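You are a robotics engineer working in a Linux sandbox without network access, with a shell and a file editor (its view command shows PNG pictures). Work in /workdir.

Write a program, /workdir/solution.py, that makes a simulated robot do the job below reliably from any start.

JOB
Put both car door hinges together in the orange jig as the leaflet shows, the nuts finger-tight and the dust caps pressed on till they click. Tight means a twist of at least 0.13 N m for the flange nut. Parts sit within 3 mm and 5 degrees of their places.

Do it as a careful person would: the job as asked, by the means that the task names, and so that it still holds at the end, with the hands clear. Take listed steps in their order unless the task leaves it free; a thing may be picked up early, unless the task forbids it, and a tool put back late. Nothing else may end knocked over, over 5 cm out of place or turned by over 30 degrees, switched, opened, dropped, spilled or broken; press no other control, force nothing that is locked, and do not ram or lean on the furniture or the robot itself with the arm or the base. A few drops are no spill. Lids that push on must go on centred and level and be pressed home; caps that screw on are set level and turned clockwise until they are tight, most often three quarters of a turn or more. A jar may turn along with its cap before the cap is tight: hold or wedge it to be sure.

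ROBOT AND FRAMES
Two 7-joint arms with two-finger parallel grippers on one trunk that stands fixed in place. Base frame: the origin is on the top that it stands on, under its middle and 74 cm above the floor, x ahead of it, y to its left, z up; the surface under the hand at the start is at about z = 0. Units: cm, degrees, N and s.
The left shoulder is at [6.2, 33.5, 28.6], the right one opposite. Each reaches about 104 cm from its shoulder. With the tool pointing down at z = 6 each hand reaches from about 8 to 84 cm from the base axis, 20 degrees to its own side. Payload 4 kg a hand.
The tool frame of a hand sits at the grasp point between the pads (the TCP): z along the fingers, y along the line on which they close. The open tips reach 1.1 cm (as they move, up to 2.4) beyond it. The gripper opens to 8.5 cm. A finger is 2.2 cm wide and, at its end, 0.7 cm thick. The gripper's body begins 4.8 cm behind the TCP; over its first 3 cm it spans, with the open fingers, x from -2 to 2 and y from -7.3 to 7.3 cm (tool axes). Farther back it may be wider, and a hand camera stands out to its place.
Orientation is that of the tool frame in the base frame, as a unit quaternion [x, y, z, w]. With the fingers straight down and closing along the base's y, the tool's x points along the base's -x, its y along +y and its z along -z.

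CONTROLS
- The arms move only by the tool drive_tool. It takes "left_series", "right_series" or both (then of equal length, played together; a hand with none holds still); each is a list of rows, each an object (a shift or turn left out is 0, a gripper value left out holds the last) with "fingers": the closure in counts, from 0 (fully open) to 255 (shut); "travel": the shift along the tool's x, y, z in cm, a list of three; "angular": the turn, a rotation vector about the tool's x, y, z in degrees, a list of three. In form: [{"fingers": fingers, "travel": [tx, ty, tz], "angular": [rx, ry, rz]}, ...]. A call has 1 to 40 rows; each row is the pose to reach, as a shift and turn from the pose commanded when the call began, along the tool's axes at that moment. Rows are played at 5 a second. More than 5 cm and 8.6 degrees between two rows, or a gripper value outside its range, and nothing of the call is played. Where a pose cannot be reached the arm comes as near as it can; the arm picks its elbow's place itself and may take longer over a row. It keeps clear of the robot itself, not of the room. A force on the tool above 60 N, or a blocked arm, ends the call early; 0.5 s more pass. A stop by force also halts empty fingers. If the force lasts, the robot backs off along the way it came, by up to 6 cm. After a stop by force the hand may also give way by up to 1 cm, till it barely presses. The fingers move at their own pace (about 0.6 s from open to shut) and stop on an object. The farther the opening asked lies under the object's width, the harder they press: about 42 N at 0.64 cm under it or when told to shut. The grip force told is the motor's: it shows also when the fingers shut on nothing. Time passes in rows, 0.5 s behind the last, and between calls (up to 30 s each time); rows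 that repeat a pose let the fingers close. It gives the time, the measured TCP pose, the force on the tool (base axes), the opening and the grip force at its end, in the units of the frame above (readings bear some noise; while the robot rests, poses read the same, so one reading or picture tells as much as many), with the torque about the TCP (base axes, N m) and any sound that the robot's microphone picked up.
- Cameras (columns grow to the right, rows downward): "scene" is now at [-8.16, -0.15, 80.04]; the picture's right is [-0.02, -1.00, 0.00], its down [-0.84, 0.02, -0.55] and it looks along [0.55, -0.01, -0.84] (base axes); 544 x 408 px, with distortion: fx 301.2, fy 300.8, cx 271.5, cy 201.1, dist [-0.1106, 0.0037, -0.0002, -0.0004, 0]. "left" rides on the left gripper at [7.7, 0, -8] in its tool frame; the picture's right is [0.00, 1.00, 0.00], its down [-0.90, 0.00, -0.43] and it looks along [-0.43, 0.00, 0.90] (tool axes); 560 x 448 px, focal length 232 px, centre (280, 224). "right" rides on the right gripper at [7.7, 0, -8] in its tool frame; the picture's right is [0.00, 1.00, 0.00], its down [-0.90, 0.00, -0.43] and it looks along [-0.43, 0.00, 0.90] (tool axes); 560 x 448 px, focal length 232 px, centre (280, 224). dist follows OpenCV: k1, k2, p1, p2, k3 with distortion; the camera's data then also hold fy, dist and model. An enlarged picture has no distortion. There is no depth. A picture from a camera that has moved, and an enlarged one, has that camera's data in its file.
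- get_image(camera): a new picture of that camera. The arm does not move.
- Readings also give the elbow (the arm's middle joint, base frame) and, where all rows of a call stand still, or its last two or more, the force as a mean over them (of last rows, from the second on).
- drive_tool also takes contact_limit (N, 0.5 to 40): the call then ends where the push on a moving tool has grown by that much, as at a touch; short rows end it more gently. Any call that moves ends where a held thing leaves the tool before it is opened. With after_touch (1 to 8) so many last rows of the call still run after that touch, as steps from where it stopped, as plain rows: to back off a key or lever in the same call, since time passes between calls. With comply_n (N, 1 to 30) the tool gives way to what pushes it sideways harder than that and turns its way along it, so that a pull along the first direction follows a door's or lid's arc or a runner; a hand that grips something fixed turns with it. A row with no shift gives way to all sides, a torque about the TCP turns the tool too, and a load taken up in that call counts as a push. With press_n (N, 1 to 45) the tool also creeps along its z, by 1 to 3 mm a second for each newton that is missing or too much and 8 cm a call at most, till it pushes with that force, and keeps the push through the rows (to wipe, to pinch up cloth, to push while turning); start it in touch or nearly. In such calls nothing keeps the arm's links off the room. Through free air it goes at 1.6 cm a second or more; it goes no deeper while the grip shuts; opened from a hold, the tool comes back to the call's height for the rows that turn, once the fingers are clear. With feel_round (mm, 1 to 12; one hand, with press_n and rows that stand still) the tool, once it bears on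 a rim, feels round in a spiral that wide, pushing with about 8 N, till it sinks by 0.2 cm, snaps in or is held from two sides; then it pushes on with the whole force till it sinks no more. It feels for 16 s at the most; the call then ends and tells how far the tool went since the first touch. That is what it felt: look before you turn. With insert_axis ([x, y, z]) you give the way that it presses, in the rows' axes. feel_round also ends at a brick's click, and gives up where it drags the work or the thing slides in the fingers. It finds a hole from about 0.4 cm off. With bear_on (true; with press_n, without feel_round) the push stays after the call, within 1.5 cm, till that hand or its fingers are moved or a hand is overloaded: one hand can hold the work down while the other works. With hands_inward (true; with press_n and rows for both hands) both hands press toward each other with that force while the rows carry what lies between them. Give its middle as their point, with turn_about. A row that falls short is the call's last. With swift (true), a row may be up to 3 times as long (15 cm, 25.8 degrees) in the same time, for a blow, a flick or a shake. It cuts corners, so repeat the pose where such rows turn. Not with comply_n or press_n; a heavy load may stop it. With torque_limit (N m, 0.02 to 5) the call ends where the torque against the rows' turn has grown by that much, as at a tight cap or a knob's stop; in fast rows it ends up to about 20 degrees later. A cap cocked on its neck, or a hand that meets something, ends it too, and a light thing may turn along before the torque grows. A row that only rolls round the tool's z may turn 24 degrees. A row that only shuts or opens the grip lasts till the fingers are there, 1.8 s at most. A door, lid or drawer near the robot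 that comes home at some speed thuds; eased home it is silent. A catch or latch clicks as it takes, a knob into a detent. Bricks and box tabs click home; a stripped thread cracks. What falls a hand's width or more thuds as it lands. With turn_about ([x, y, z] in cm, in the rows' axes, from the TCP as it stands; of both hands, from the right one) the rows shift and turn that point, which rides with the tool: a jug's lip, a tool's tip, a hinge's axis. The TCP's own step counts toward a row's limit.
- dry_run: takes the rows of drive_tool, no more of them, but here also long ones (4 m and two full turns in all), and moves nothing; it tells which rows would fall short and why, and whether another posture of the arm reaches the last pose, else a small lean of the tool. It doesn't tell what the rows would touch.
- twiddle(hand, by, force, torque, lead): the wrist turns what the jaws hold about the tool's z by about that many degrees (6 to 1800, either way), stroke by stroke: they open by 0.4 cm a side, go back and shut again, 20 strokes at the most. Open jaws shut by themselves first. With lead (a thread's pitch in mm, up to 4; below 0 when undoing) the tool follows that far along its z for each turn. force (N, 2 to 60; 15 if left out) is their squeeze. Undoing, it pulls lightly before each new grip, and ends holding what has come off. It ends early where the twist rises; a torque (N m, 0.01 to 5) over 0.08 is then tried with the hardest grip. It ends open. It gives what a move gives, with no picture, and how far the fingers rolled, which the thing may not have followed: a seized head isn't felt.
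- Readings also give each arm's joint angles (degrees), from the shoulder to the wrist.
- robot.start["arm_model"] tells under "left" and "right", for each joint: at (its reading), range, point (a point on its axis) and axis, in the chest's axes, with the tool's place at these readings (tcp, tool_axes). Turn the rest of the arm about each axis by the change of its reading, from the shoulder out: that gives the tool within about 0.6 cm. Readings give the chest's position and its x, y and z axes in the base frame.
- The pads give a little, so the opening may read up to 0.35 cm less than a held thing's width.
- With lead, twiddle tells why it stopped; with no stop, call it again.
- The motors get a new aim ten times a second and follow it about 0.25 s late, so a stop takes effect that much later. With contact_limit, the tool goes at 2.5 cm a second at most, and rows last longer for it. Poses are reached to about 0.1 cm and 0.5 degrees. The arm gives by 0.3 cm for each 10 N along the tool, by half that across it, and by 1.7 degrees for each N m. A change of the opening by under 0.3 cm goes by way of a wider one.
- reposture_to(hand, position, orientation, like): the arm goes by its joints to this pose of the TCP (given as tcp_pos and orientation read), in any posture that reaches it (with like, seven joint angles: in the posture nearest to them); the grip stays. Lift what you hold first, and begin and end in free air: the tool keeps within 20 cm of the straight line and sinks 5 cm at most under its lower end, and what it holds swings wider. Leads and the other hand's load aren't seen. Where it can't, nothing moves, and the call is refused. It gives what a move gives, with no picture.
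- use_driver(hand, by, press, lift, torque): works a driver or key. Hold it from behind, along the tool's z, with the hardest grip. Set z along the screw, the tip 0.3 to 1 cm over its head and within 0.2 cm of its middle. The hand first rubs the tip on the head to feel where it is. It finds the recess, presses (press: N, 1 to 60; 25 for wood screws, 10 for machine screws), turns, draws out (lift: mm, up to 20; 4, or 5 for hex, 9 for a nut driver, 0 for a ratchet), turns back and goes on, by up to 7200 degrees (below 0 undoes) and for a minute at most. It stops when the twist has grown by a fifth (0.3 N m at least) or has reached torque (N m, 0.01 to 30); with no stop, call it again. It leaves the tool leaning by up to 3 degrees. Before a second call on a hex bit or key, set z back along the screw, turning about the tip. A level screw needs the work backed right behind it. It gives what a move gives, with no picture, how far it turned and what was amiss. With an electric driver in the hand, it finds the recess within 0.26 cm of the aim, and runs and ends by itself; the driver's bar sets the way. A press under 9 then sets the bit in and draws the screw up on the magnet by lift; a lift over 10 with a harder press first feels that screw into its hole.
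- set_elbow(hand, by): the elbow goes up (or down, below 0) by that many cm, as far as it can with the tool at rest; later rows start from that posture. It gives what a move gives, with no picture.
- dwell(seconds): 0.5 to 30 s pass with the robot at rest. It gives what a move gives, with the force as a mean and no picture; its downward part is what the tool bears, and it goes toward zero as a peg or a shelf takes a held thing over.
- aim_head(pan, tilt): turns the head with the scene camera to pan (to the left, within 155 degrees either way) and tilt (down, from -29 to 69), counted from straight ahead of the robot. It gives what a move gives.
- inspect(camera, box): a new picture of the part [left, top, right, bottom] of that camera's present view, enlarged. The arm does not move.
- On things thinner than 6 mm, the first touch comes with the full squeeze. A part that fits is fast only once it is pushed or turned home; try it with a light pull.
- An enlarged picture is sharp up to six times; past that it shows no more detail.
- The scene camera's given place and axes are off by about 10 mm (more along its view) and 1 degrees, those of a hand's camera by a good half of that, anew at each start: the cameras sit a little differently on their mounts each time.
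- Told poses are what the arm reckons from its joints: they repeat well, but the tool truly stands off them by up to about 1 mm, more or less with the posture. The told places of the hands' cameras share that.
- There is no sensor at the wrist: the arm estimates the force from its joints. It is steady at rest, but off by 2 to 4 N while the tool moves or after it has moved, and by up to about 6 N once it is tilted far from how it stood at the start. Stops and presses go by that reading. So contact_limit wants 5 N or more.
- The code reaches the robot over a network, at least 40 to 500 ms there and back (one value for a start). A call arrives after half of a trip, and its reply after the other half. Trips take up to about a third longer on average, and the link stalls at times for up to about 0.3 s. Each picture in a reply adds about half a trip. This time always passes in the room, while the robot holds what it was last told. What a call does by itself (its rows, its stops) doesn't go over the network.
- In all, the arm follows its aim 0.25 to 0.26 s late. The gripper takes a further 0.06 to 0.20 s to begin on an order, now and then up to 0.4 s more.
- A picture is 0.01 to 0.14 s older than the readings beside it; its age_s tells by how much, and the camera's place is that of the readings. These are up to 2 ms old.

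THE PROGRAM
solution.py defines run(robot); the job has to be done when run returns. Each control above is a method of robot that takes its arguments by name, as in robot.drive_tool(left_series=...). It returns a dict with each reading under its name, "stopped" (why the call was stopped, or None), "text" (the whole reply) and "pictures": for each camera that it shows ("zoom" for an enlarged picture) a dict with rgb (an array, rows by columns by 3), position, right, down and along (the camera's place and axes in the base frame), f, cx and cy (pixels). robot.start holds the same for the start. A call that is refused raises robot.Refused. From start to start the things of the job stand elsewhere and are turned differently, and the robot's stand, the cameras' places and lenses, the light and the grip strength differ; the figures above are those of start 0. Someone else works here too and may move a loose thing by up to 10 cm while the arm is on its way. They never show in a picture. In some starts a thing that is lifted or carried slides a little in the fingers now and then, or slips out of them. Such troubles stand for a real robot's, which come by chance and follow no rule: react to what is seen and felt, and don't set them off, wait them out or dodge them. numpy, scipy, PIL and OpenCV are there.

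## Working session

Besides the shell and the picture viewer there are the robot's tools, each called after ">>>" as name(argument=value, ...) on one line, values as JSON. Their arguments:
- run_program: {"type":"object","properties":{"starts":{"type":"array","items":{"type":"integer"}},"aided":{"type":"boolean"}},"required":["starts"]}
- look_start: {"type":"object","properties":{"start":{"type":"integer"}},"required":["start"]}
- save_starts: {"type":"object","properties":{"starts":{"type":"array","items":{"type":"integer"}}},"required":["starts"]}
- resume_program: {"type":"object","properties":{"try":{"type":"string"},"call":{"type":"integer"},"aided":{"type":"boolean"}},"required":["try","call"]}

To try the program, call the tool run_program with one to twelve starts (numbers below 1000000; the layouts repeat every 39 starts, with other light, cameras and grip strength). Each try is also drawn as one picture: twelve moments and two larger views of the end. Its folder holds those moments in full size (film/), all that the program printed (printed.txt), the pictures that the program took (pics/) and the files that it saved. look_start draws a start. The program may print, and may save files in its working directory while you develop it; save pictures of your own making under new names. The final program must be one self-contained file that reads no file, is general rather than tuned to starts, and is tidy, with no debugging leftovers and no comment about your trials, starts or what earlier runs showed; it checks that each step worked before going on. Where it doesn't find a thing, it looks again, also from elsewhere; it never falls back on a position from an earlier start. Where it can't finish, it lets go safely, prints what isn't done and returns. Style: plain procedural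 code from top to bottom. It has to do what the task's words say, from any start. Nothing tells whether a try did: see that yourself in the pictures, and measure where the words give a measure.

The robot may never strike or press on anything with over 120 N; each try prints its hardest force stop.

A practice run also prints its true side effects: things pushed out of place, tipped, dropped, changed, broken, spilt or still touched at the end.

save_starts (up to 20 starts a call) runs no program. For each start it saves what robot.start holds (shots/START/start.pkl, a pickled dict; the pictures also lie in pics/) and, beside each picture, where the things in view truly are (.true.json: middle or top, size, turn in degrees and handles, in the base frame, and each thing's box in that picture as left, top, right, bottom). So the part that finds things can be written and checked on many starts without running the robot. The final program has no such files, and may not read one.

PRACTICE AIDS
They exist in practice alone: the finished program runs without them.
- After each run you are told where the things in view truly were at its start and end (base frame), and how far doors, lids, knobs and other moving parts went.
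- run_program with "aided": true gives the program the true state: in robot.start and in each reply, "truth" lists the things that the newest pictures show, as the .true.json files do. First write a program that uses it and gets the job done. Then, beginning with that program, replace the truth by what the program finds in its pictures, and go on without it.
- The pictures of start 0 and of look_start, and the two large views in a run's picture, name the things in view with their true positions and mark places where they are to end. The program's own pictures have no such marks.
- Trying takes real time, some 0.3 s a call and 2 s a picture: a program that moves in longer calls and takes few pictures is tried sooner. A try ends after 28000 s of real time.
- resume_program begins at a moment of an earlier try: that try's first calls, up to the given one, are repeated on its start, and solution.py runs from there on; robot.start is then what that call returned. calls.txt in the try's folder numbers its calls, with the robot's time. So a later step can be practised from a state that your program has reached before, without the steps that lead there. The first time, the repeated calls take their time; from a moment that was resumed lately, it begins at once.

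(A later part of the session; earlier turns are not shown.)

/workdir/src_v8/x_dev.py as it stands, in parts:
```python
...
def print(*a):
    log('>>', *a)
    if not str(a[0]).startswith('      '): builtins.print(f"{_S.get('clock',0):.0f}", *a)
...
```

View /workdir/end_close.png

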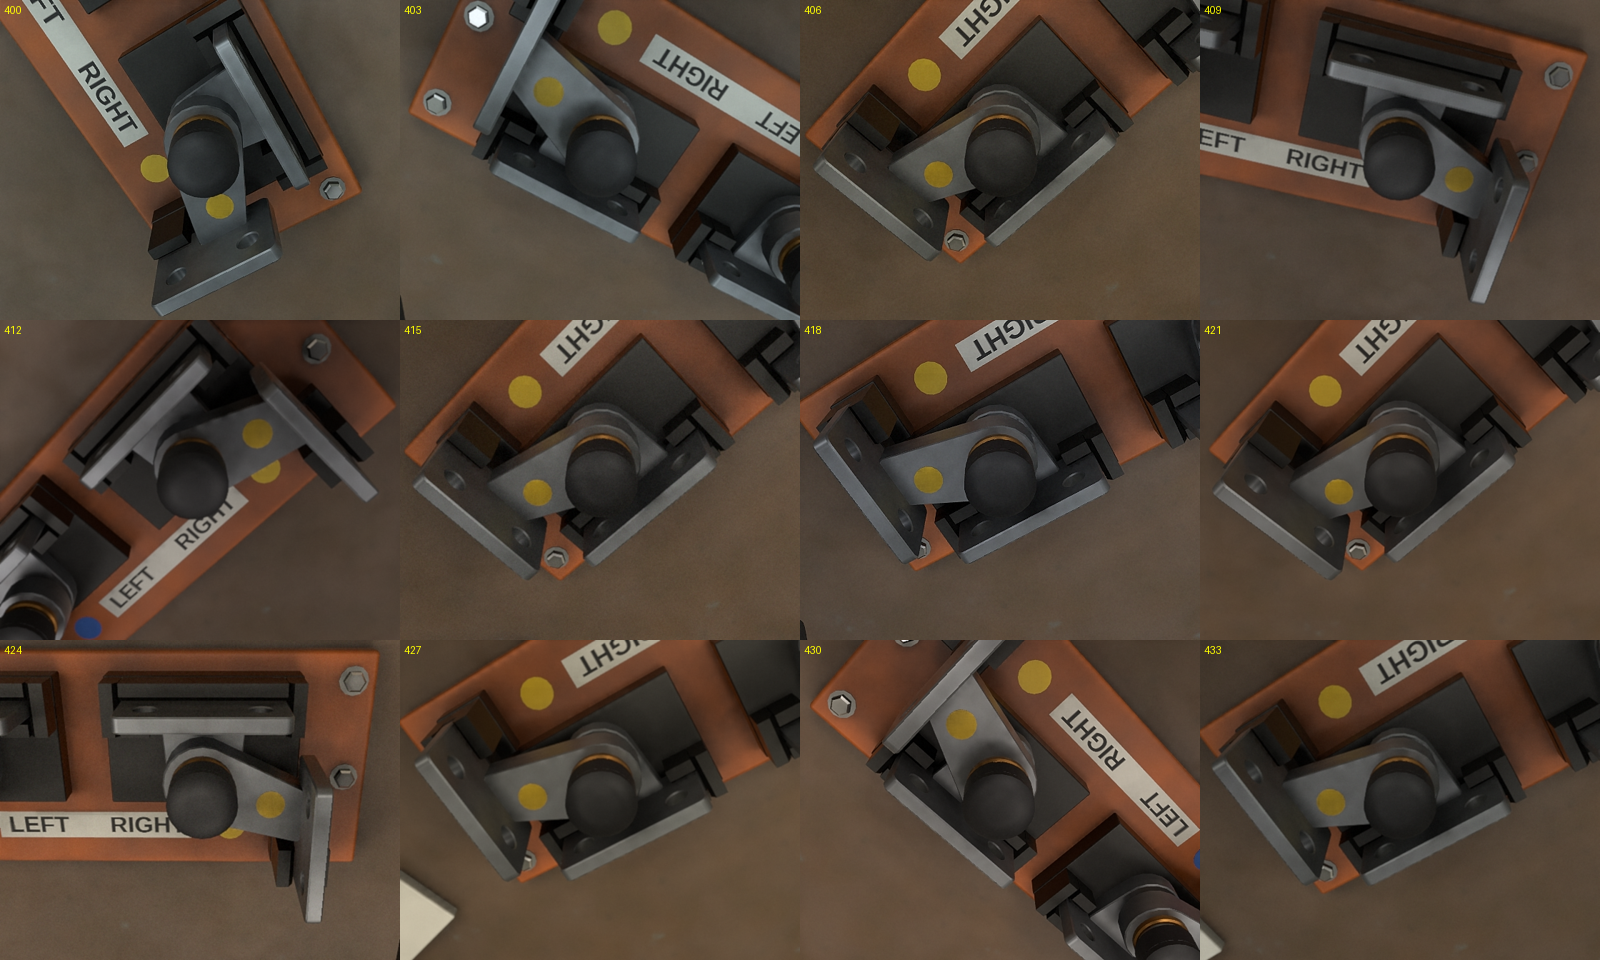

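View /workdir/end_scene.png

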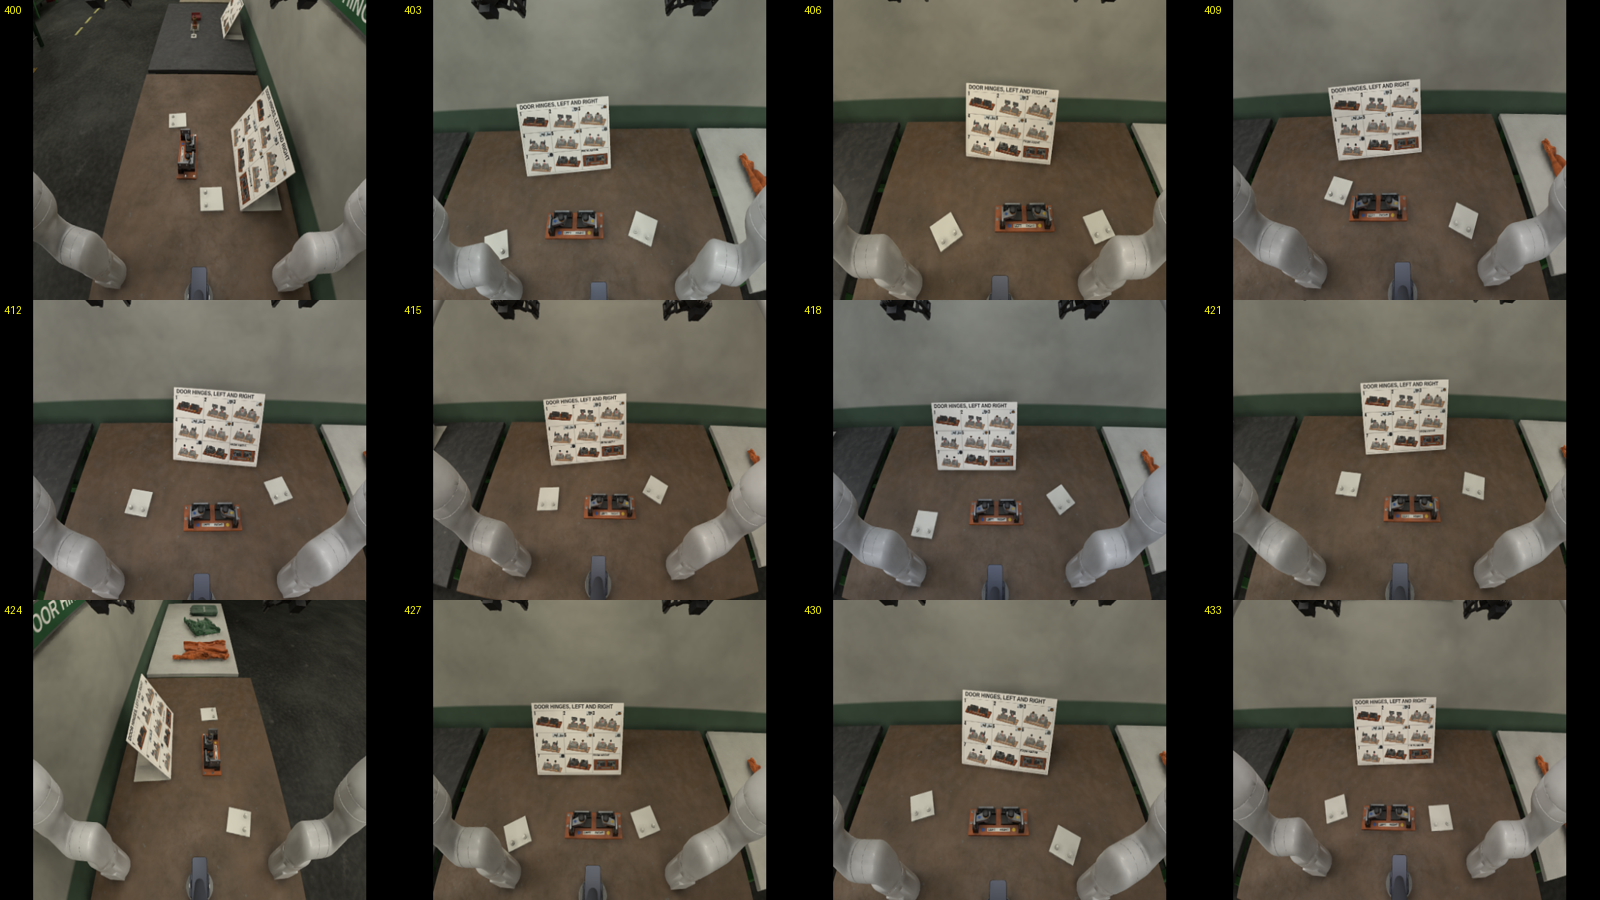

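>>> run_program(starts=[440,443,446,449,452,455,458,461,464,467,470,473], aided=false)

```text
start 440: the program ran to its end; ended at 971 s after 371 calls; force stops 0; side effects: none; picture: runs/035_start440/film.png
truly, at the start (base frame, cm): body leaf middle [8.3, -9.7, 2.2], turned -122.0 degrees; blue dotted door leaf middle [42.6, -15.4, 2.0], turned 95.0 degrees; flanged bush middle [20.9, 15.7, 2.0], turned 121.0 degrees; flanged bush middle [23.7, 11.0, 2.0], turned 121.0 degrees; body leaf middle [35.5, -52.0, 2.2], turned 31.0 degrees; yellow dotted door leaf middle [33.2, -29.8, 2.0], turned -121.0 degrees; flanged bush middle [17.3, -34.3, 2.0], turned 104.0 degrees; flanged bush middle [18.6, -39.5, 2.0], turned 104.0 degrees; flange nut middle [40.6, -7.9, 0.5], turned 143.0 degrees; dust cap middle [31.1, 31.9, 0.8], turned -101.0 degrees; flange nut middle [28.3, -49.7, 0.5], turned 137.0 degrees; dust cap middle [39.7, -22.3, 0.8], turned 36.0 degrees; leaflet middle [62.3, -8.5, 13.3], turned -95.0 degrees; peg board middle [24.6, 14.7, 1.1], turned -59.0 degrees; peg board middle [20.6, -36.2, 1.1], turned -76.0 degrees
truly, at the end (base frame, cm): body leaf middle [29.5, -5.0, 4.4], turned -90.0 degrees; blue dotted door leaf middle [27.2, -3.5, 5.6], turned -89.0 degrees; flanged bush middle [28.8, -4.9, 4.9], turned 89.0 degrees; body leaf middle [29.5, -15.0, 4.4], turned -90.0 degrees; yellow dotted door leaf middle [27.3, -16.5, 5.6], turned -90.0 degrees; flanged bush middle [28.8, -15.0, 4.9], turned 76.0 degrees; flange nut middle [28.8, -5.0, 5.9], turned 146.0 degrees; dust cap middle [28.8, -15.0, 6.5], turned -131.0 degrees; dust cap middle [28.8, -5.0, 6.5], turned 94.0 degrees
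Trying anew: the fingers closed to 0.0 cm on the yellow.
Both hinges are together.

start 443: the program ran to its end; ended at 1186 s after 554 calls; force stops 0; side effects: none; picture: runs/035_start443/film.png
truly, at the start (base frame, cm): body leaf middle [30.2, 55.0, 2.2], turned 79.0 degrees; blue dotted door leaf middle [19.0, 33.5, 2.0], turned 50.0 degrees; flanged bush middle [39.8, 43.4, 2.0], turned 74.0 degrees; flanged bush middle [38.3, 38.2, 2.0], turned 74.0 degrees; body leaf middle [19.3, -25.3, 2.2], turned 99.0 degrees; yellow dotted door leaf middle [37.6, -6.0, 2.0], turned -170.0 degrees; flanged bush middle [29.3, -17.6, 2.0], turned 100.0 degrees; flanged bush middle [30.2, -23.0, 2.0], turned 100.0 degrees; flange nut middle [27.7, 44.4, 0.5], turned 167.0 degrees; dust cap middle [45.2, 24.1, 0.8], turned -13.0 degrees; flange nut middle [15.6, -17.0, 0.5], turned -2.0 degrees; dust cap middle [44.7, -12.3, 0.8], turned 14.0 degrees; peg board middle [41.6, 40.0, 1.1], turned -106.0 degrees; leaflet middle [62.0, -2.8, 13.3], turned -79.0 degrees; peg board middle [32.4, -19.8, 1.1], turned -80.0 degrees
truly, at the end (base frame, cm): body leaf middle [29.5, 15.0, 4.4], turned -90.0 degrees; blue dotted door leaf middle [27.3, 16.5, 5.6], turned -89.0 degrees; flanged bush middle [28.8, 15.1, 3.7], turned 45.0 degrees; flanged bush middle [28.8, 15.1, 4.9], turned 2.0 degrees; body leaf middle [29.5, 5.0, 4.4], turned -90.0 degrees; yellow dotted door leaf middle [27.3, 3.6, 5.6], turned -90.0 degrees; flanged bush middle [28.8, 5.0, 4.9], turned 170.0 degrees; flange nut middle [28.8, 15.0, 5.9], turned 179.0 degrees; dust cap middle [28.8, 15.0, 6.5], turned -13.0 degrees; dust cap middle [28.8, 5.0, 6.5], turned 20.0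 degrees
Trying anew: the fingers closed to 0.0 cm on the yellow.
Both hinges are together.

start 446: the program ran to its end; ended at 933 s after 347 calls; force stops 0; side effects: none; picture: runs/035_start446/film.png
truly, at the start (base frame, cm): body leaf middle [19.3, 20.9, 2.2], turned -69.0 degrees; blue dotted door leaf middle [42.5, 21.1, 2.0], turned -23.0 degrees; flanged bush middle [26.6, 25.0, 2.0], turned 93.0 degrees; flanged bush middle [26.9, 19.6, 2.0], turned 93.0 degrees; body leaf middle [40.2, -36.9, 2.2], turned 2.0 degrees; yellow dotted door leaf middle [42.9, -0.7, 2.0], turned 57.0 degrees; flanged bush middle [20.8, -26.7, 2.0], turned 112.0 degrees; flanged bush middle [22.8, -31.7, 2.0], turned 112.0 degrees; flange nut middle [25.0, 37.6, 0.5], turned 139.0 degrees; dust cap middle [37.1, 8.1, 0.8], turned 68.0 degrees; flange nut middle [42.6, -14.7, 0.5], turned -136.0 degrees; dust cap middle [23.6, -6.0, 1.8], turned -178.0 degrees; leaflet middle [61.1, 1.9, 13.3], turned -94.0 degrees; peg board middle [29.5, 22.4, 1.1], turned -87.0 degrees; peg board middle [24.4, -28.2, 1.1], turned -68.0 degrees
truly, at the end (base frame, cm): body leaf middle [29.4, 5.0, 4.4], turned -89.0 degrees; blue dotted door leaf middle [27.2, 6.5, 5.6], turned -89.0 degrees; flanged bush middle [28.8, 5.0, 3.7], turned 104.0 degrees; flanged bush middle [28.8, 5.0, 4.9], turned 94.0 degrees; body leaf middle [29.4, -5.0, 4.4], turned -90.0 degrees; yellow dotted door leaf middle [27.2, -6.4, 5.6], turned -90.0 degrees; flanged bush middle [28.8, -5.0, 4.9], turned -87.0 degrees; flange nut middle [28.8, -5.0, 5.9], turned 146.0 degrees; dust cap middle [28.8, 5.0, 6.5], turned 68.0 degrees; flange nut middle [28.8, 5.0, 5.9], turned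 -140.0 degrees; dust cap middle [28.8, -5.0, 6.5], turned -151.0 degrees
Both hinges are together.

start 449: the program ran to its end; ended at 849 s after 331 calls; force stops 0; side effects: none; picture: runs/035_start449/film.png
truly, at the start (base frame, cm): body leaf middle [44.3, 6.7, 2.2], turned -81.0 degrees; blue dotted door leaf middle [24.4, 6.9, 2.0], turned -165.0 degrees; flanged bush middle [26.3, 29.9, 2.0], turned 62.0 degrees; flanged bush middle [23.8, 25.1, 2.0], turned 62.0 degrees; body leaf middle [38.3, -17.8, 2.2], turned -101.0 degrees; yellow dotted door leaf middle [44.9, -27.6, 2.0], turned -131.0 degrees; flanged bush middle [23.6, -38.7, 2.0], turned 71.0 degrees; flanged bush middle [21.8, -43.8, 2.0], turned 71.0 degrees; flange nut middle [49.8, 19.8, 0.5], turned 116.0 degrees; dust cap middle [36.5, -2.8, 0.8], turned -109.0 degrees; flange nut middle [18.3, -25.9, 0.5], turned 39.0 degrees; dust cap middle [38.7, -36.6, 0.8], turned -64.0 degrees; leaflet middle [63.4, -9.6, 13.3], turned -94.0 degrees; peg board middle [25.3, -42.1, 1.1], turned -109.0 degrees; peg board middle [27.4, 26.3, 1.1], turned -118.0 degrees
truly, at the end (base frame, cm): body leaf middle [29.4, -15.0, 4.4], turned -89.0 degrees; blue dotted door leaf middle [27.2, -3.5, 5.6], turned -89.0 degrees; flanged bush middle [28.8, -15.0, 3.7], turned -16.0 degrees; body leaf middle [29.4, -5.0, 4.4], turned -90.0 degrees; yellow dotted door leaf middle [27.3, -16.4, 5.6], turned -89.0 degrees; flanged bush middle [28.8, -15.0, 4.9], turned 50.0 degrees; flange nut middle [28.8, -15.0, 5.9], turned 148.0 degrees; dust cap middle [28.8, -5.0, 6.5], turned -109.0 degrees; dust cap middle [28.8, -15.0, 6.5], turned -19.0 degrees
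Both hinges are together.

start 452: the program ran to its end; ended at 901 s after 343 calls; force stops 0; side effects: none; picture: runs/035_start452/film.png
truly, at the start (base frame, cm): body leaf middle [43.8, -14.7, 2.2], turned -30.0 degrees; blue dotted door leaf middle [42.5, 9.5, 2.0], turned 49.0 degrees; flanged bush middle [26.4, 21.1, 2.0], turned 64.0 degrees; flanged bush middle [24.0, 16.3, 2.0], turned 64.0 degrees; body leaf middle [15.6, -21.3, 2.2], turned -17.0 degrees; yellow dotted door leaf middle [13.2, -9.4, 2.0], turned 65.0 degrees; flanged bush middle [39.3, -30.3, 2.0], turned 81.0 degrees; flanged bush middle [38.5, -35.6, 2.0], turned 81.0 degrees; flange nut middle [28.8, 27.4, 0.5], turned 111.0 degrees; dust cap middle [46.3, 28.4, 0.8], turned 17.0 degrees; flange nut middle [14.0, -28.4, 0.5], turned 69.0 degrees; dust cap middle [31.3, -36.3, 0.8], turned -84.0 degrees; leaflet middle [62.0, -10.3, 13.3], turned -91.0 degrees; peg board middle [41.5, -33.3, 1.1], turned -99.0 degrees; peg board middle [27.6, 17.5, 1.1], turned -116.0 degrees
truly, at the end (base frame, cm): body leaf middle [29.4, 0.0, 4.4], turned -89.0 degrees; blue dotted door leaf middle [27.2, 1.4, 5.6], turned -91.0 degrees; flanged bush middle [28.8, 0.0, 4.9], turned 0.0 degrees; body leaf middle [29.4, -9.9, 4.4], turned -90.0 degrees; yellow dotted door leaf middle [27.2, -11.4, 5.6], turned -89.0 degrees; flanged bush middle [28.8, -10.0, 4.9], turned 119.0 degrees; flange nut middle [28.8, 0.0, 5.9], turned 27.0 degrees; dust cap middle [28.8, 0.0, 6.5], turned -73.0 degrees; dust cap middle [28.8, -9.9, 6.5], turned -129.0 degrees
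Both hinges are together.

start 455: the program ran to its end; ended at 1230 s after 479 calls; force stops 0; side effects: none; picture: runs/035_start455/film.png
truly, at the start (base frame, cm): body leaf middle [35.9, 7.3, 2.2], turned 42.0 degrees; blue dotted door leaf middle [23.9, 31.7, 2.0], turned -176.0 degrees; flanged bush middle [27.2, 20.8, 2.0], turned 87.0 degrees; flanged bush middle [26.9, 15.4, 2.0], turned 87.0 degrees; body leaf middle [10.3, -18.0, 2.2], turned -98.0 degrees; yellow dotted door leaf middle [26.7, -28.7, 2.0], turned 158.0 degrees; flanged bush middle [19.9, -42.0, 2.0], turned 61.0 degrees; flange nut middle [17.8, 11.0, 0.5], turned 150.0 degrees; dust cap middle [33.6, 18.4, 1.6], turned 93.0 degrees; flange nut middle [31.4, -1.6, 0.5], turned -144.0 degrees; dust cap middle [17.4, -20.5, 1.3], turned -8.0 degrees; leaflet middle [52.9, -21.3, 13.3], turned -81.0 degrees; peg board middle [29.7, 17.9, 1.1], turned -93.0 degrees; peg board middle [20.9, -45.6, 1.1], turned -119.0 degrees
truly, at the end (base frame, cm): body leaf middle [24.5, -4.9, 4.4], turned -91.0 degrees; blue dotted door leaf middle [22.3, -3.5, 5.6], turned -89.0 degrees; flanged bush middle [23.8, -4.9, 3.7], turned 4.0 degrees; flanged bush middle [23.8, -4.9, 4.9], turned 126.0 degrees; body leaf middle [24.4, -14.9, 4.4], turned -90.0 degrees; yellow dotted door leaf middle [22.3, -16.4, 5.6], turned -90.0 degrees; flanged bush middle [23.8, -14.9, 4.9], turned 92.0 degrees; dust cap middle [23.8, -4.9, 6.5], turned 137.0 degrees; flange nut middle [23.8, -4.9, 5.9], turned 178.0 degrees; dust cap middle [23.8, -14.9, 6.5], turned -169.0 degrees
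Trying anew: there was no way to grasp the cap.
Trying anew: the fingers closed to 0.0 cm on the body.
Both hinges are together.

start 458: the program ran to its end; ended at 4329 s after 1895 calls; force stops 0; side effects: none; picture: runs/035_start458/film.png
truly, at the start (base frame, cm): body leaf middle [18.2, 21.9, 2.2], turned 174.0 degrees; blue dotted door leaf middle [52.2, 18.9, 2.0], turned 42.0 degrees; flanged bush middle [28.7, 26.9, 2.0], turned 95.0 degrees; flanged bush middle [29.2, 21.5, 2.0], turned 95.0 degrees; body leaf middle [19.1, -5.1, 2.2], turned 98.0 degrees; yellow dotted door leaf middle [51.8, -41.7, 2.0], turned 130.0 degrees; flanged bush middle [16.1, -26.6, 2.0], turned 97.0 degrees; flanged bush middle [16.8, -32.0, 2.0], turned 97.0 degrees; flange nut middle [14.4, 35.9, 0.5], turned -179.0 degrees; dust cap middle [27.9, 11.2, 1.8], turned -131.0 degrees; flange nut middle [36.5, -5.2, 0.5], turned -17.0 degrees; dust cap middle [34.6, -45.2, 0.8], turned -78.0 degrees; leaflet middle [51.9, -11.8, 13.3], turned -88.0 degrees; peg board middle [31.6, 24.4, 1.1], turned -85.0 degrees; peg board middle [19.1, -29.0, 1.1], turned -83.0 degrees
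truly, at the end (base frame, cm): body leaf middle [29.2, -4.9, 4.7], turned -90.0 degrees; blue dotted door leaf middle [27.3, 6.5, 5.6], turned -90.0 degrees; flanged bush middle [28.8, 5.0, 3.7], turned 105.0 degrees; flanged bush middle [28.8, 5.0, 4.9], turned 29.0 degrees; body leaf middle [29.5, 5.0, 4.4], turned -90.0 degrees; yellow dotted door leaf middle [27.0, -6.3, 5.7], turned -90.0 degrees; flanged bush middle [28.6, -4.9, 5.1], turned -169.0 degrees; flange nut middle [28.4, -4.8, 6.1], turned 119.0 degrees; dust cap middle [28.8, 5.0, 6.5], turned -106.0 degrees; dust cap middle [49.4, 21.8, 0.8], turned 142.0 degrees
Trying anew: stopped in row 9 (left hand): the held thing left the tool; the commanded pose is now the measured one.
Trying anew: no cap was found.
Trying anew: no cap was found.
Trying anew: a hinge had to be opened for the cap.
Trying anew: no bush was found.
Trying anew: no bush was found.
Trying anew: a hinge had to be opened for the bush.
Trying anew: no bush was found.
Trying anew: no bush was found.
Trying anew: a hinge had to be opened for the bush.
Trying anew: no bush was found.
Trying anew: the bush is not where it was.
Trying anew: a hinge had to be opened for the bush.
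Trying anew: the nut is not where it was.
Trying anew: the yellow is not where it was.
Stopped: the right door leaf could not be fitted.
Not done: right door leaf, right upper bush, right flange nut, right dust cap

start 461: the program ran to its end; ended at 1051 s after 397 calls; force stops 0; side effects: none; picture: runs/035_start461/film.png
truly, at the start (base frame, cm): body leaf middle [16.0, -15.5, 2.2], turned 93.0 degrees; blue dotted door leaf middle [41.0, 3.1, 2.0], turned 11.0 degrees; flanged bush middle [17.8, 17.1, 2.0], turned 111.0 degrees; flanged bush middle [19.8, 12.1, 2.0], turned 111.0 degrees; body leaf middle [41.7, -7.7, 2.2], turned -122.0 degrees; yellow dotted door leaf middle [42.0, -28.2, 2.0], turned -145.0 degrees; flanged bush middle [28.3, -38.1, 2.0], turned 75.0 degrees; flanged bush middle [26.9, -43.3, 2.0], turned 75.0 degrees; flange nut middle [25.6, -9.8, 1.5], turned -43.0 degrees; dust cap middle [14.7, 25.0, 0.8], turned -92.0 degrees; dust cap middle [27.5, -29.1, 0.8], turned -131.0 degrees; peg board middle [30.2, -41.4, 1.1], turned -105.0 degrees; leaflet middle [61.0, -5.2, 13.3], turned -82.0 degrees
truly, at the end (base frame, cm): body leaf middle [29.5, -15.0, 4.4], turned -90.0 degrees; blue dotted door leaf middle [27.3, -3.5, 5.6], turned -90.0 degrees; flanged bush middle [28.8, -5.0, 4.9], turned 108.0 degrees; body leaf middle [29.5, -5.0, 4.4], turned -90.0 degrees; yellow dotted door leaf middle [27.3, -16.4, 5.6], turned -89.0 degrees; flanged bush middle [28.8, -14.9, 3.7], turned 74.0 degrees; flanged bush middle [28.8, -14.9, 4.9], turned 94.0 degrees; flange nut middle [28.8, -5.0, 5.9], turned -153.0 degrees; dust cap middle [28.8, -15.0, 6.5], turned 163.0 degrees; dust cap middle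 [28.8, -5.0, 6.5], turned -69.0 degrees
Trying anew: the fingers closed to 0.0 cm on the nut.
Trying anew: the nut is not where it was.
Both hinges are together.

start 464: the program ran to its end; ended at 1173 s after 450 calls; force stops 0; side effects: none; picture: runs/035_start464/film.png
truly, at the start (base frame, cm): body leaf middle [10.1, 18.0, 2.2], turned 152.0 degrees; blue dotted door leaf middle [41.8, -7.5, 2.0], turned 0.0 degrees; flanged bush middle [20.3, 28.6, 2.0], turned 120.0 degrees; flanged bush middle [23.0, 23.9, 2.0], turned 120.0 degrees; body leaf middle [42.6, -38.4, 2.2], turned -145.0 degrees; yellow dotted door leaf middle [43.3, -19.8, 2.0], turned 176.0 degrees; flanged bush middle [19.9, -23.7, 2.0], turned 54.0 degrees; flanged bush middle [16.7, -28.1, 2.0], turned 54.0 degrees; flange nut middle [44.7, 40.7, 0.5], turned -33.0 degrees; dust cap middle [42.2, 30.8, 0.8], turned -137.0 degrees; flange nut middle [20.5, -32.5, 1.3], turned -103.0 degrees; dust cap middle [23.6, -13.1, 0.8], turned -174.0 degrees; leaflet middle [60.4, 10.1, 13.3], turned -83.0 degrees; peg board middle [24.0, 27.6, 1.1], turned -60.0 degrees
truly, at the end (base frame, cm): body leaf middle [29.5, 10.0, 4.4], turned -90.0 degrees; blue dotted door leaf middle [27.3, 11.5, 5.6], turned -89.0 degrees; body leaf middle [29.4, 0.0, 4.4], turned -90.0 degrees; yellow dotted door leaf middle [27.2, -1.5, 5.6], turned -89.0 degrees; flanged bush middle [28.8, 0.0, 4.9], turned 107.0 degrees; flange nut middle [28.8, 10.0, 5.9], turned -152.0 degrees; dust cap middle [28.8, 0.0, 6.5], turned 93.0 degrees; dust cap middle [28.8, 10.0, 6.5], turned -129.0 degrees
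Trying anew: stopped in row 15 (left hand): the held thing left the tool; the commanded pose is now the measured one.
Both hinges are together.

start 467: the program ran to its end; ended at 1170 s after 415 calls; force stops 0; side effects: none; picture: runs/035_start467/film.png
truly, at the start (base frame, cm): body leaf middle [32.7, 9.5, 2.2], turned 74.0 degrees; blue dotted door leaf middle [9.7, -8.1, 2.0], turned -68.0 degrees; flanged bush middle [21.3, 35.6, 2.0], turned 122.0 degrees; flanged bush middle [24.1, 31.0, 2.0], turned 122.0 degrees; body leaf middle [38.2, -5.4, 2.2], turned 17.0 degrees; yellow dotted door leaf middle [28.4, -17.9, 2.0], turned -91.0 degrees; flanged bush middle [15.6, -27.0, 2.0], turned 88.0 degrees; flanged bush middle [15.5, -32.4, 2.0], turned 88.0 degrees; flange nut middle [28.4, 16.1, 0.5], turned -100.0 degrees; dust cap middle [18.5, -3.6, 1.8], turned 115.0 degrees; flange nut middle [39.0, -16.3, 0.5], turned 120.0 degrees; dust cap middle [27.1, -40.8, 0.8], turned 65.0 degrees; leaflet middle [59.7, -8.9, 13.3], turned -87.0 degrees; peg board middle [25.0, 34.7, 1.1], turned -58.0 degrees; peg board middle [18.2, -29.8, 1.1], turned -92.0 degrees
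truly, at the end (base frame, cm): body leaf middle [24.4, 5.0, 4.4], turned -90.0 degrees; blue dotted door leaf middle [22.2, 6.5, 5.6], turned -89.0 degrees; body leaf middle [24.5, -5.0, 4.4], turned -90.0 degrees; yellow dotted door leaf middle [22.3, -6.5, 5.6], turned -90.0 degrees; flanged bush middle [23.8, -5.0, 4.9], turned -36.0 degrees; dust cap middle [23.8, 5.0, 6.5], turned 176.0 degrees; flange nut middle [23.8, -5.0, 5.9], turned 147.0 degrees; dust cap middle [23.8, -5.0, 6.5], turned 64.0 degrees
Trying anew: the fingers closed to 0.0 cm on the nut.
Both hinges are together.

start 470: the program ran to its end; ended at 1005 s after 399 calls; force stops 0; side effects: none; picture: runs/035_start470/film.png
truly, at the start (base frame, cm): body leaf middle [14.7, 19.3, 2.2], turned 138.0 degrees; blue dotted door leaf middle [43.6, 6.8, 2.0], turned -155.0 degrees; flanged bush middle [29.2, 24.3, 2.0], turned 116.0 degrees; flanged bush middle [31.6, 19.5, 2.0], turned 116.0 degrees; body leaf middle [19.4, 3.2, 2.2], turned 132.0 degrees; yellow dotted door leaf middle [20.1, -19.3, 2.0], turned 92.0 degrees; flanged bush middle [30.5, -26.0, 2.0], turned 103.0 degrees; flanged bush middle [31.7, -31.3, 2.0], turned 103.0 degrees; flange nut middle [29.5, 34.9, 0.5], turned -167.0 degrees; dust cap middle [21.1, 10.9, 0.8], turned 93.0 degrees; flange nut middle [43.6, -9.2, 0.5], turned -114.0 degrees; dust cap middle [21.7, -29.5, 0.8], turned 105.0 degrees; peg board middle [32.8, 23.1, 1.1], turned -64.0 degrees; leaflet middle [61.8, 11.1, 13.3], turned -95.0 degrees; peg board middle [33.8, -28.1, 1.1], turned -77.0 degrees
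truly, at the end (base frame, cm): body leaf middle [29.5, -5.0, 4.4], turned -90.0 degrees; blue dotted door leaf middle [27.2, 6.4, 5.6], turned -90.0 degrees; flanged bush middle [28.8, 5.0, 3.7], turned 134.0 degrees; flanged bush middle [28.8, 5.0, 4.9], turned 89.0 degrees; body leaf middle [29.4, 5.0, 4.4], turned -90.0 degrees; yellow dotted door leaf middle [27.3, -6.5, 5.6], turned -90.0 degrees; flanged bush middle [28.8, -5.0, 4.9], turned 49.0 degrees; flange nut middle [28.8, -5.0, 5.9], turned -155.0 degrees; dust cap middle [28.8, 5.0, 6.5], turned 77.0 degrees; flange nut middle [28.8, 5.0, 5.9], turned -138.0 degrees; dust cap middle [28.8, -5.0, 6.5], turned -122.0 degrees
Trying anew: stopped in row 12 (right hand): the held thing left the tool; the commanded pose is now the measured one.
Both hinges are together.

start 473: the program ran to its end; ended at 1045 s after 377 calls; force stops 0; side effects: none; picture: runs/035_start473/film.png
truly, at the start (base frame, cm): body leaf middle [40.4, 11.4, 2.2], turned -85.0 degrees; blue dotted door leaf middle [12.5, -11.2, 2.0], turned 128.0 degrees; flanged bush middle [14.9, 26.6, 2.0], turned 111.0 degrees; flanged bush middle [16.9, 21.5, 2.0], turned 111.0 degrees; body leaf middle [16.3, -27.3, 2.2], turned 156.0 degrees; yellow dotted door leaf middle [46.4, -38.9, 2.0], turned 63.0 degrees; flanged bush middle [28.6, -33.1, 2.0], turned 87.0 degrees; flanged bush middle [28.3, -38.4, 2.0], turned 87.0 degrees; flange nut middle [17.1, 2.8, 0.5], turned 55.0 degrees; dust cap middle [32.3, 7.0, 0.8], turned -29.0 degrees; flange nut middle [19.1, -37.1, 0.5], turned 166.0 degrees; dust cap middle [40.0, 0.3, 0.8], turned -22.0 degrees; leaflet middle [62.7, -8.0, 13.3], turned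 -98.0 degrees; peg board middle [31.1, -35.9, 1.1], turned -93.0 degrees; peg board middle [18.4, 25.0, 1.1], turned -69.0 degrees
truly, at the end (base frame, cm): body leaf middle [29.5, -5.0, 4.4], turned -90.0 degrees; blue dotted door leaf middle [27.2, -3.5, 5.6], turned -89.0 degrees; flanged bush middle [28.8, -5.0, 4.9], turned 93.0 degrees; body leaf middle [29.5, -15.0, 4.4], turned -90.0 degrees; yellow dotted door leaf middle [27.3, -16.5, 5.6], turned -90.0 degrees; flanged bush middle [28.8, -15.0, 4.9], turned 28.0 degrees; flange nut middle [28.8, -5.0, 5.9], turned 74.0 degrees; dust cap middle [28.8, -15.0, 6.5], turned -44.0 degrees; dust cap middle [28.8, -5.0, 6.5], turned -21.0 degrees
Both hinges are together.
```

```bash
cd /workdir; cat runs/035_start458/printed.txt; grep -n "twiddle" runs/035_start458/calls.txt | head -40; ls runs/035_start458/pics | wc -l; ls runs/035_start458/pics | sed -n 1,6p; ls runs/035_start458/film
```

```text
Trying anew: stopped in row 9 (left hand): the held thing left the tool; the commanded pose is now the measured one.
Trying anew: no cap was found.
Trying anew: no cap was found.
Trying anew: a hinge had to be opened for the cap.
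Trying anew: no bush was found.
Trying anew: no bush was found.
Trying anew: a hinge had to be opened for the bush.
Trying anew: no bush was found.
Trying anew: no bush was found.
Trying anew: a hinge had to be opened for the bush.
Trying anew: no bush was found.
Trying anew: the bush is not where it was.
Trying anew: a hinge had to be opened for the bush.
Trying anew: the nut is not where it was.
Trying anew: the yellow is not where it was.
Stopped: the right door leaf could not be fitted.
Not done: right door leaf, right upper bush, right flange nut, right dust cap
339:339 721.0 s twiddle
340:340 791.1 s twiddle
341:341 829.4 s twiddle
391:391 994.9 s twiddle
392:392 1065.2 s twiddle
393:393 1103.2 s twiddle
650:650 1608.9 s twiddle
940
000_left.json
000_left.png
000_right.json
000_right.png
000_scene.json
000_scene.png
00_0s.png
01_83s.png
02_180s.png
03_356s.png
04_791s.png
05_1122s.png
06_1382s.png
07_1904s.png
08_2602s.png
09_3206s.png
10_3744s.png
11_4329s.png
```

View /workdir/runs/035_start458/film.png

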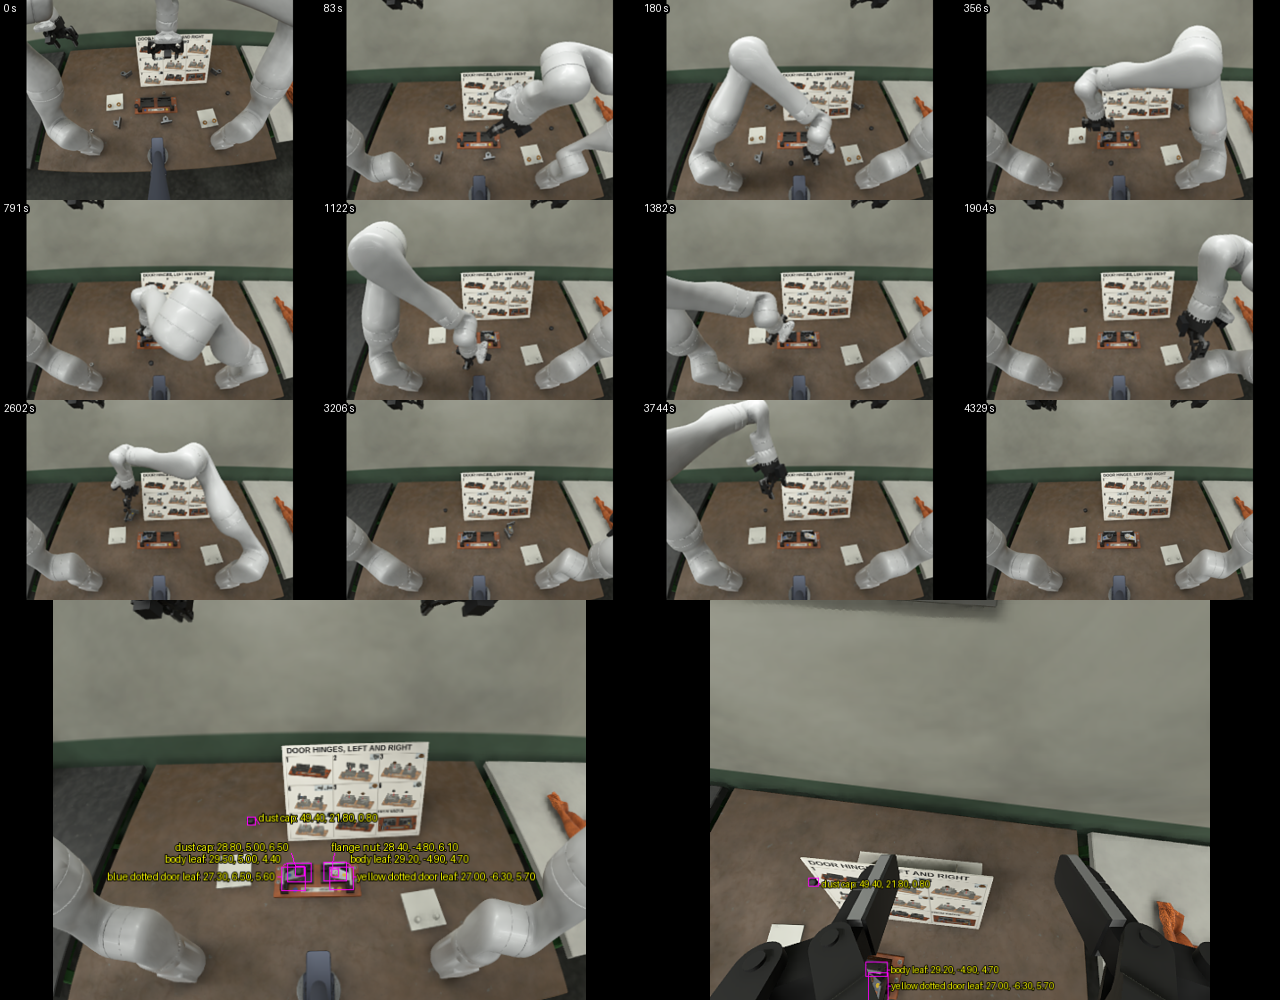

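```bash
cd /workdir; python3 - <<'E'
import glob,json,os
from PIL import Image, ImageDraw
r='runs/035_start458'
calls=[l.split() for l in open(r+'/calls.txt')]
pics=sorted(glob.glob(r+'/pics/*.png'))
print([os.path.basename(p) for p in pics[:10]], os.path.basename(pics[-1]))
shots=[(int(c[0]),float(c[1])) for c in calls if c[3] in('inspect','get_image')]
print(len(shots),len(pics))
pics=[p for p in pics if not os.path.basename(p).startswith('000_')]
sel=[(s,p) for s,p in zip(shots,pics) if 1100<s[1]<1720]
print(len(sel))
W,H=200,160; n=10
a=Image.new('RGB',(W*n,H*((len(sel)+n-1)//n)))
for k,(s,p) in enumerate(sel):
    im=Image.open(p).convert('RGB').resize((W,H)); ImageDraw.Draw(im).text((3,3),f'{s[1]:.0f}s {os.path.basename(p)[:4]}',fill=(255,255,0)); a.paste(im,(k%n*W,k//n*H))
a.save('m458.png')
E
sed -n 640,662p runs/035_start458/calls.txt
```

```text
['000_left.png', '000_right.png', '000_scene.png', '008_scene.png', '010_scene.png', '014_zoom.png', '018_zoom.png', '022_zoom.png', '028_zoom.png', '032_zoom.png'] 999_zoom.png
467 470
71
640 1573.2 s drive_tool
641 1574.9 s drive_tool
642 1575.1 s inspect
643 1581.4 s dry_run
644 1586.4 s drive_tool
645 1586.6 s dry_run
646 1591.5 s drive_tool
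647 1593.2 s drive_tool
648 1596.9 s drive_tool
649 1598.0 s drive_tool
650 1608.9 s twiddle
651 1610.6 s drive_tool
652 1611.1 s dry_run
653 1615.8 s drive_tool
654 1616.0 s dry_run
655 1620.2 s drive_tool
656 1623.2 s reposture_to
657 1623.5 s dry_run
658 1627.9 s drive_tool
659 1631.7 s drive_tool
660 1633.0 s drive_tool
661 1634.1 s drive_tool
662 1634.3 s dry_run
```

View /workdir/m458.png

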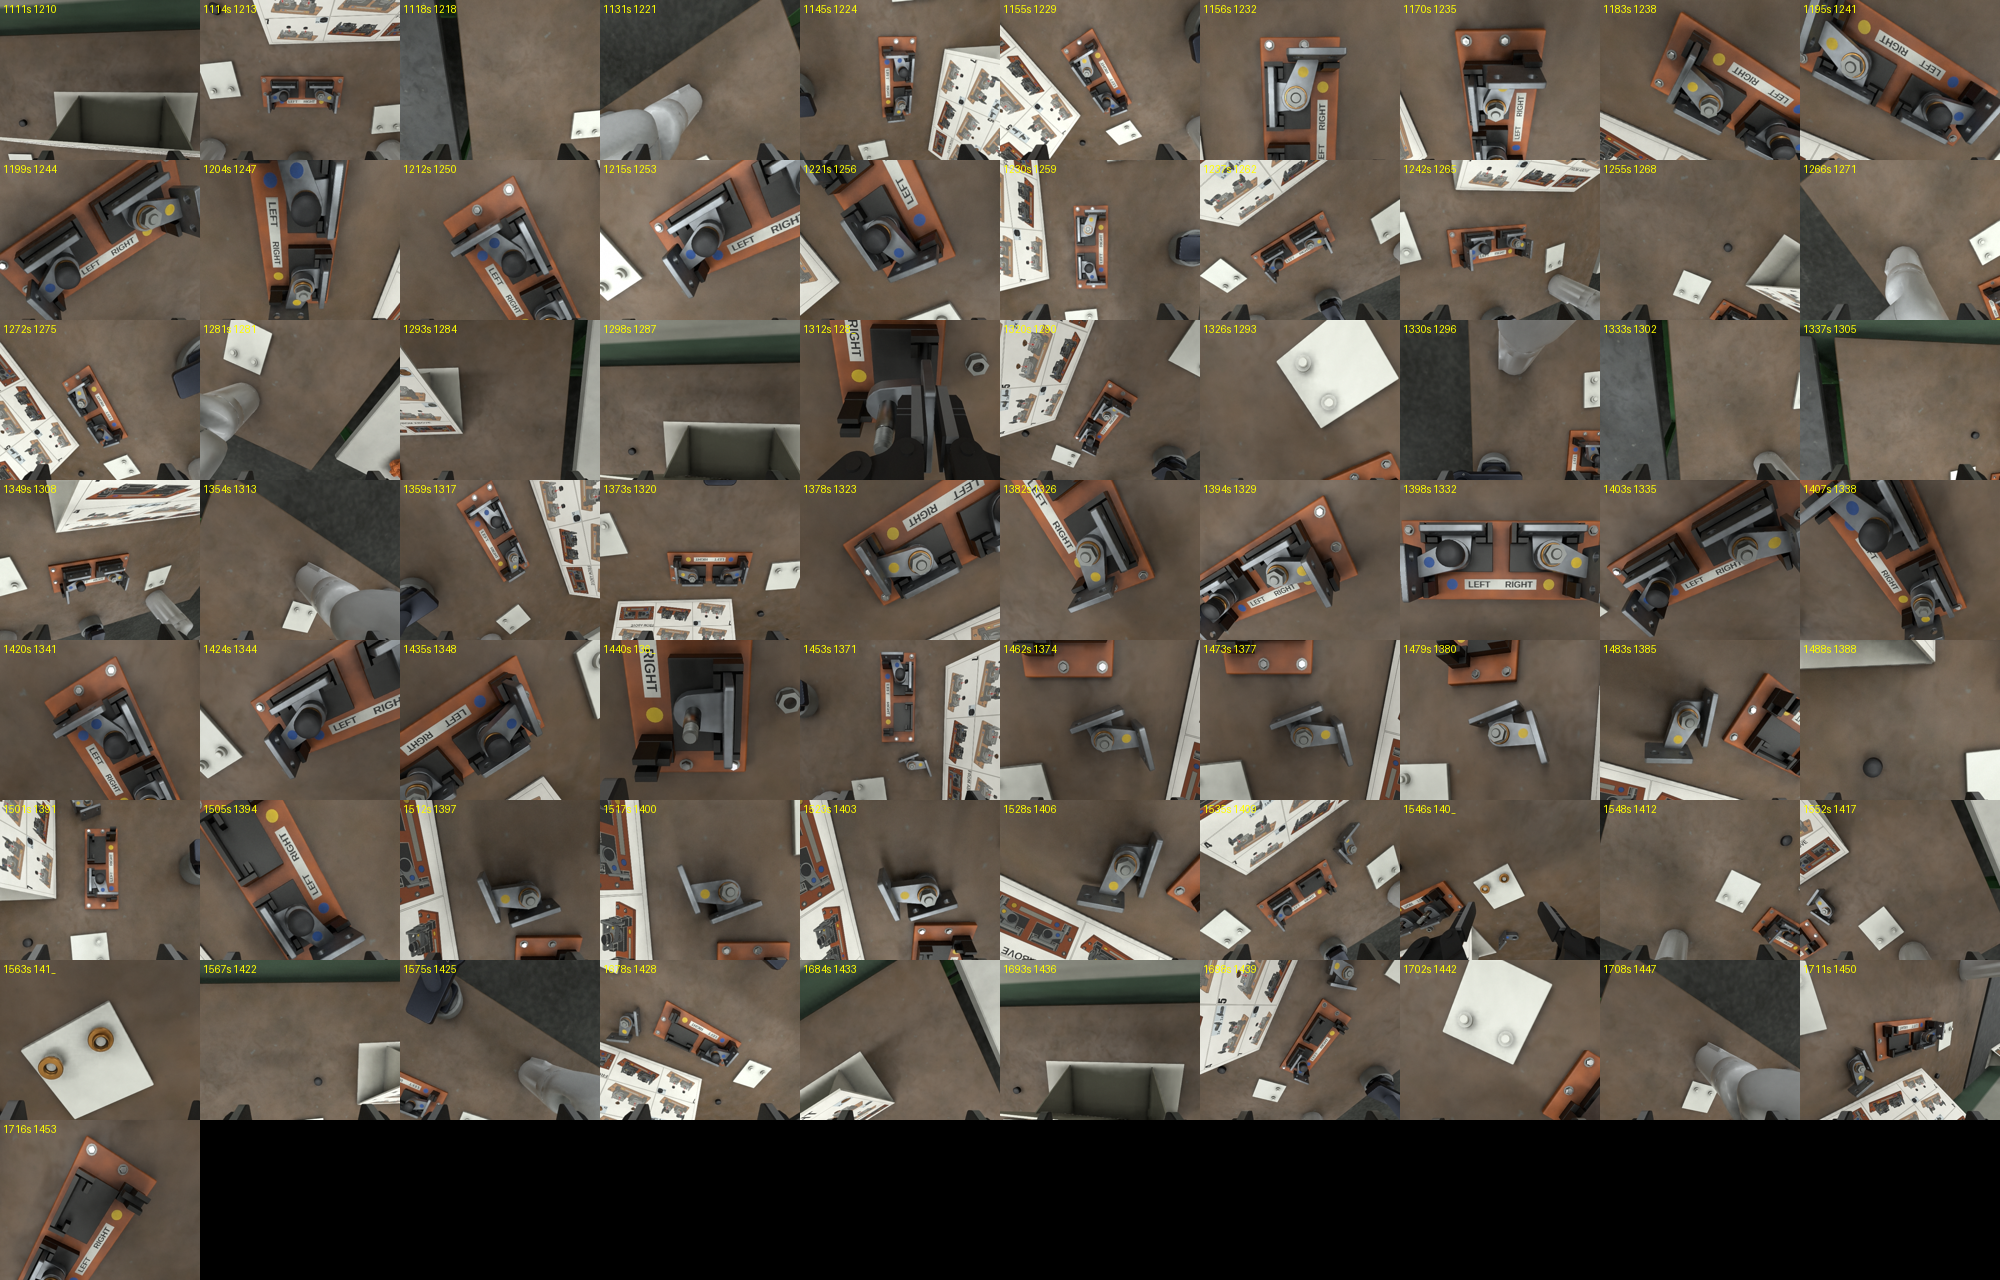

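```bash
cd /workdir; python3 - <<'E'
import glob,os
from PIL import Image, ImageDraw
r='runs/035_start458'
calls=[l.split() for l in open(r+'/calls.txt')]
num=lambda p:int(os.path.basename(p).split('_')[0])
pics=sorted([p for p in glob.glob(r+'/pics/*.png') if num(p)>0],key=num)
shots=[(int(c[0]),float(c[1])) for c in calls if c[3] in('inspect','get_image')]
sel=[(s,p) for s,p in zip(shots,pics) if 1105<s[1]<1700]
W,H=200,160; n=10
a=Image.new('RGB',(W*n,H*((len(sel)+n-1)//n)))
for k,(s,p) in enumerate(sel):
    im=Image.open(p).convert('RGB').resize((W,H)); ImageDraw.Draw(im).text((3,3),f'{s[1]:.0f}s #{num(p)}',fill=(255,255,0)); a.paste(im,(k%n*W,k//n*H))
a.save('m458b.png')
E
sed -n 660,690p runs/035_start458/calls.txt | tr '\n' ';'
```

```text
660 1633.0 s drive_tool;661 1634.1 s drive_tool;662 1634.3 s dry_run;663 1639.0 s drive_tool;664 1640.8 s drive_tool;665 1644.5 s drive_tool;666 1645.8 s drive_tool;667 1647.7 s drive_tool;668 1648.0 s dry_run;669 1650.1 s drive_tool;670 1652.7 s drive_tool;671 1654.6 s drive_tool;672 1655.0 s dry_run;673 1658.1 s drive_tool;674 1660.8 s drive_tool;675 1662.7 s drive_tool;676 1663.1 s dry_run;677 1667.8 s drive_tool;678 1670.5 s drive_tool;679 1672.3 s drive_tool;680 1673.6 s drive_tool;681 1674.0 s dry_run;682 1677.9 s drive_tool;683 1678.1 s inspect;684 1680.5 s dry_run;685 1683.8 s drive_tool;686 1684.0 s inspect;687 1689.3 s drive_tool;688 1689.6 s dry_run;689 1692.7 s drive_tool;690 1692.9 s inspect;
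```

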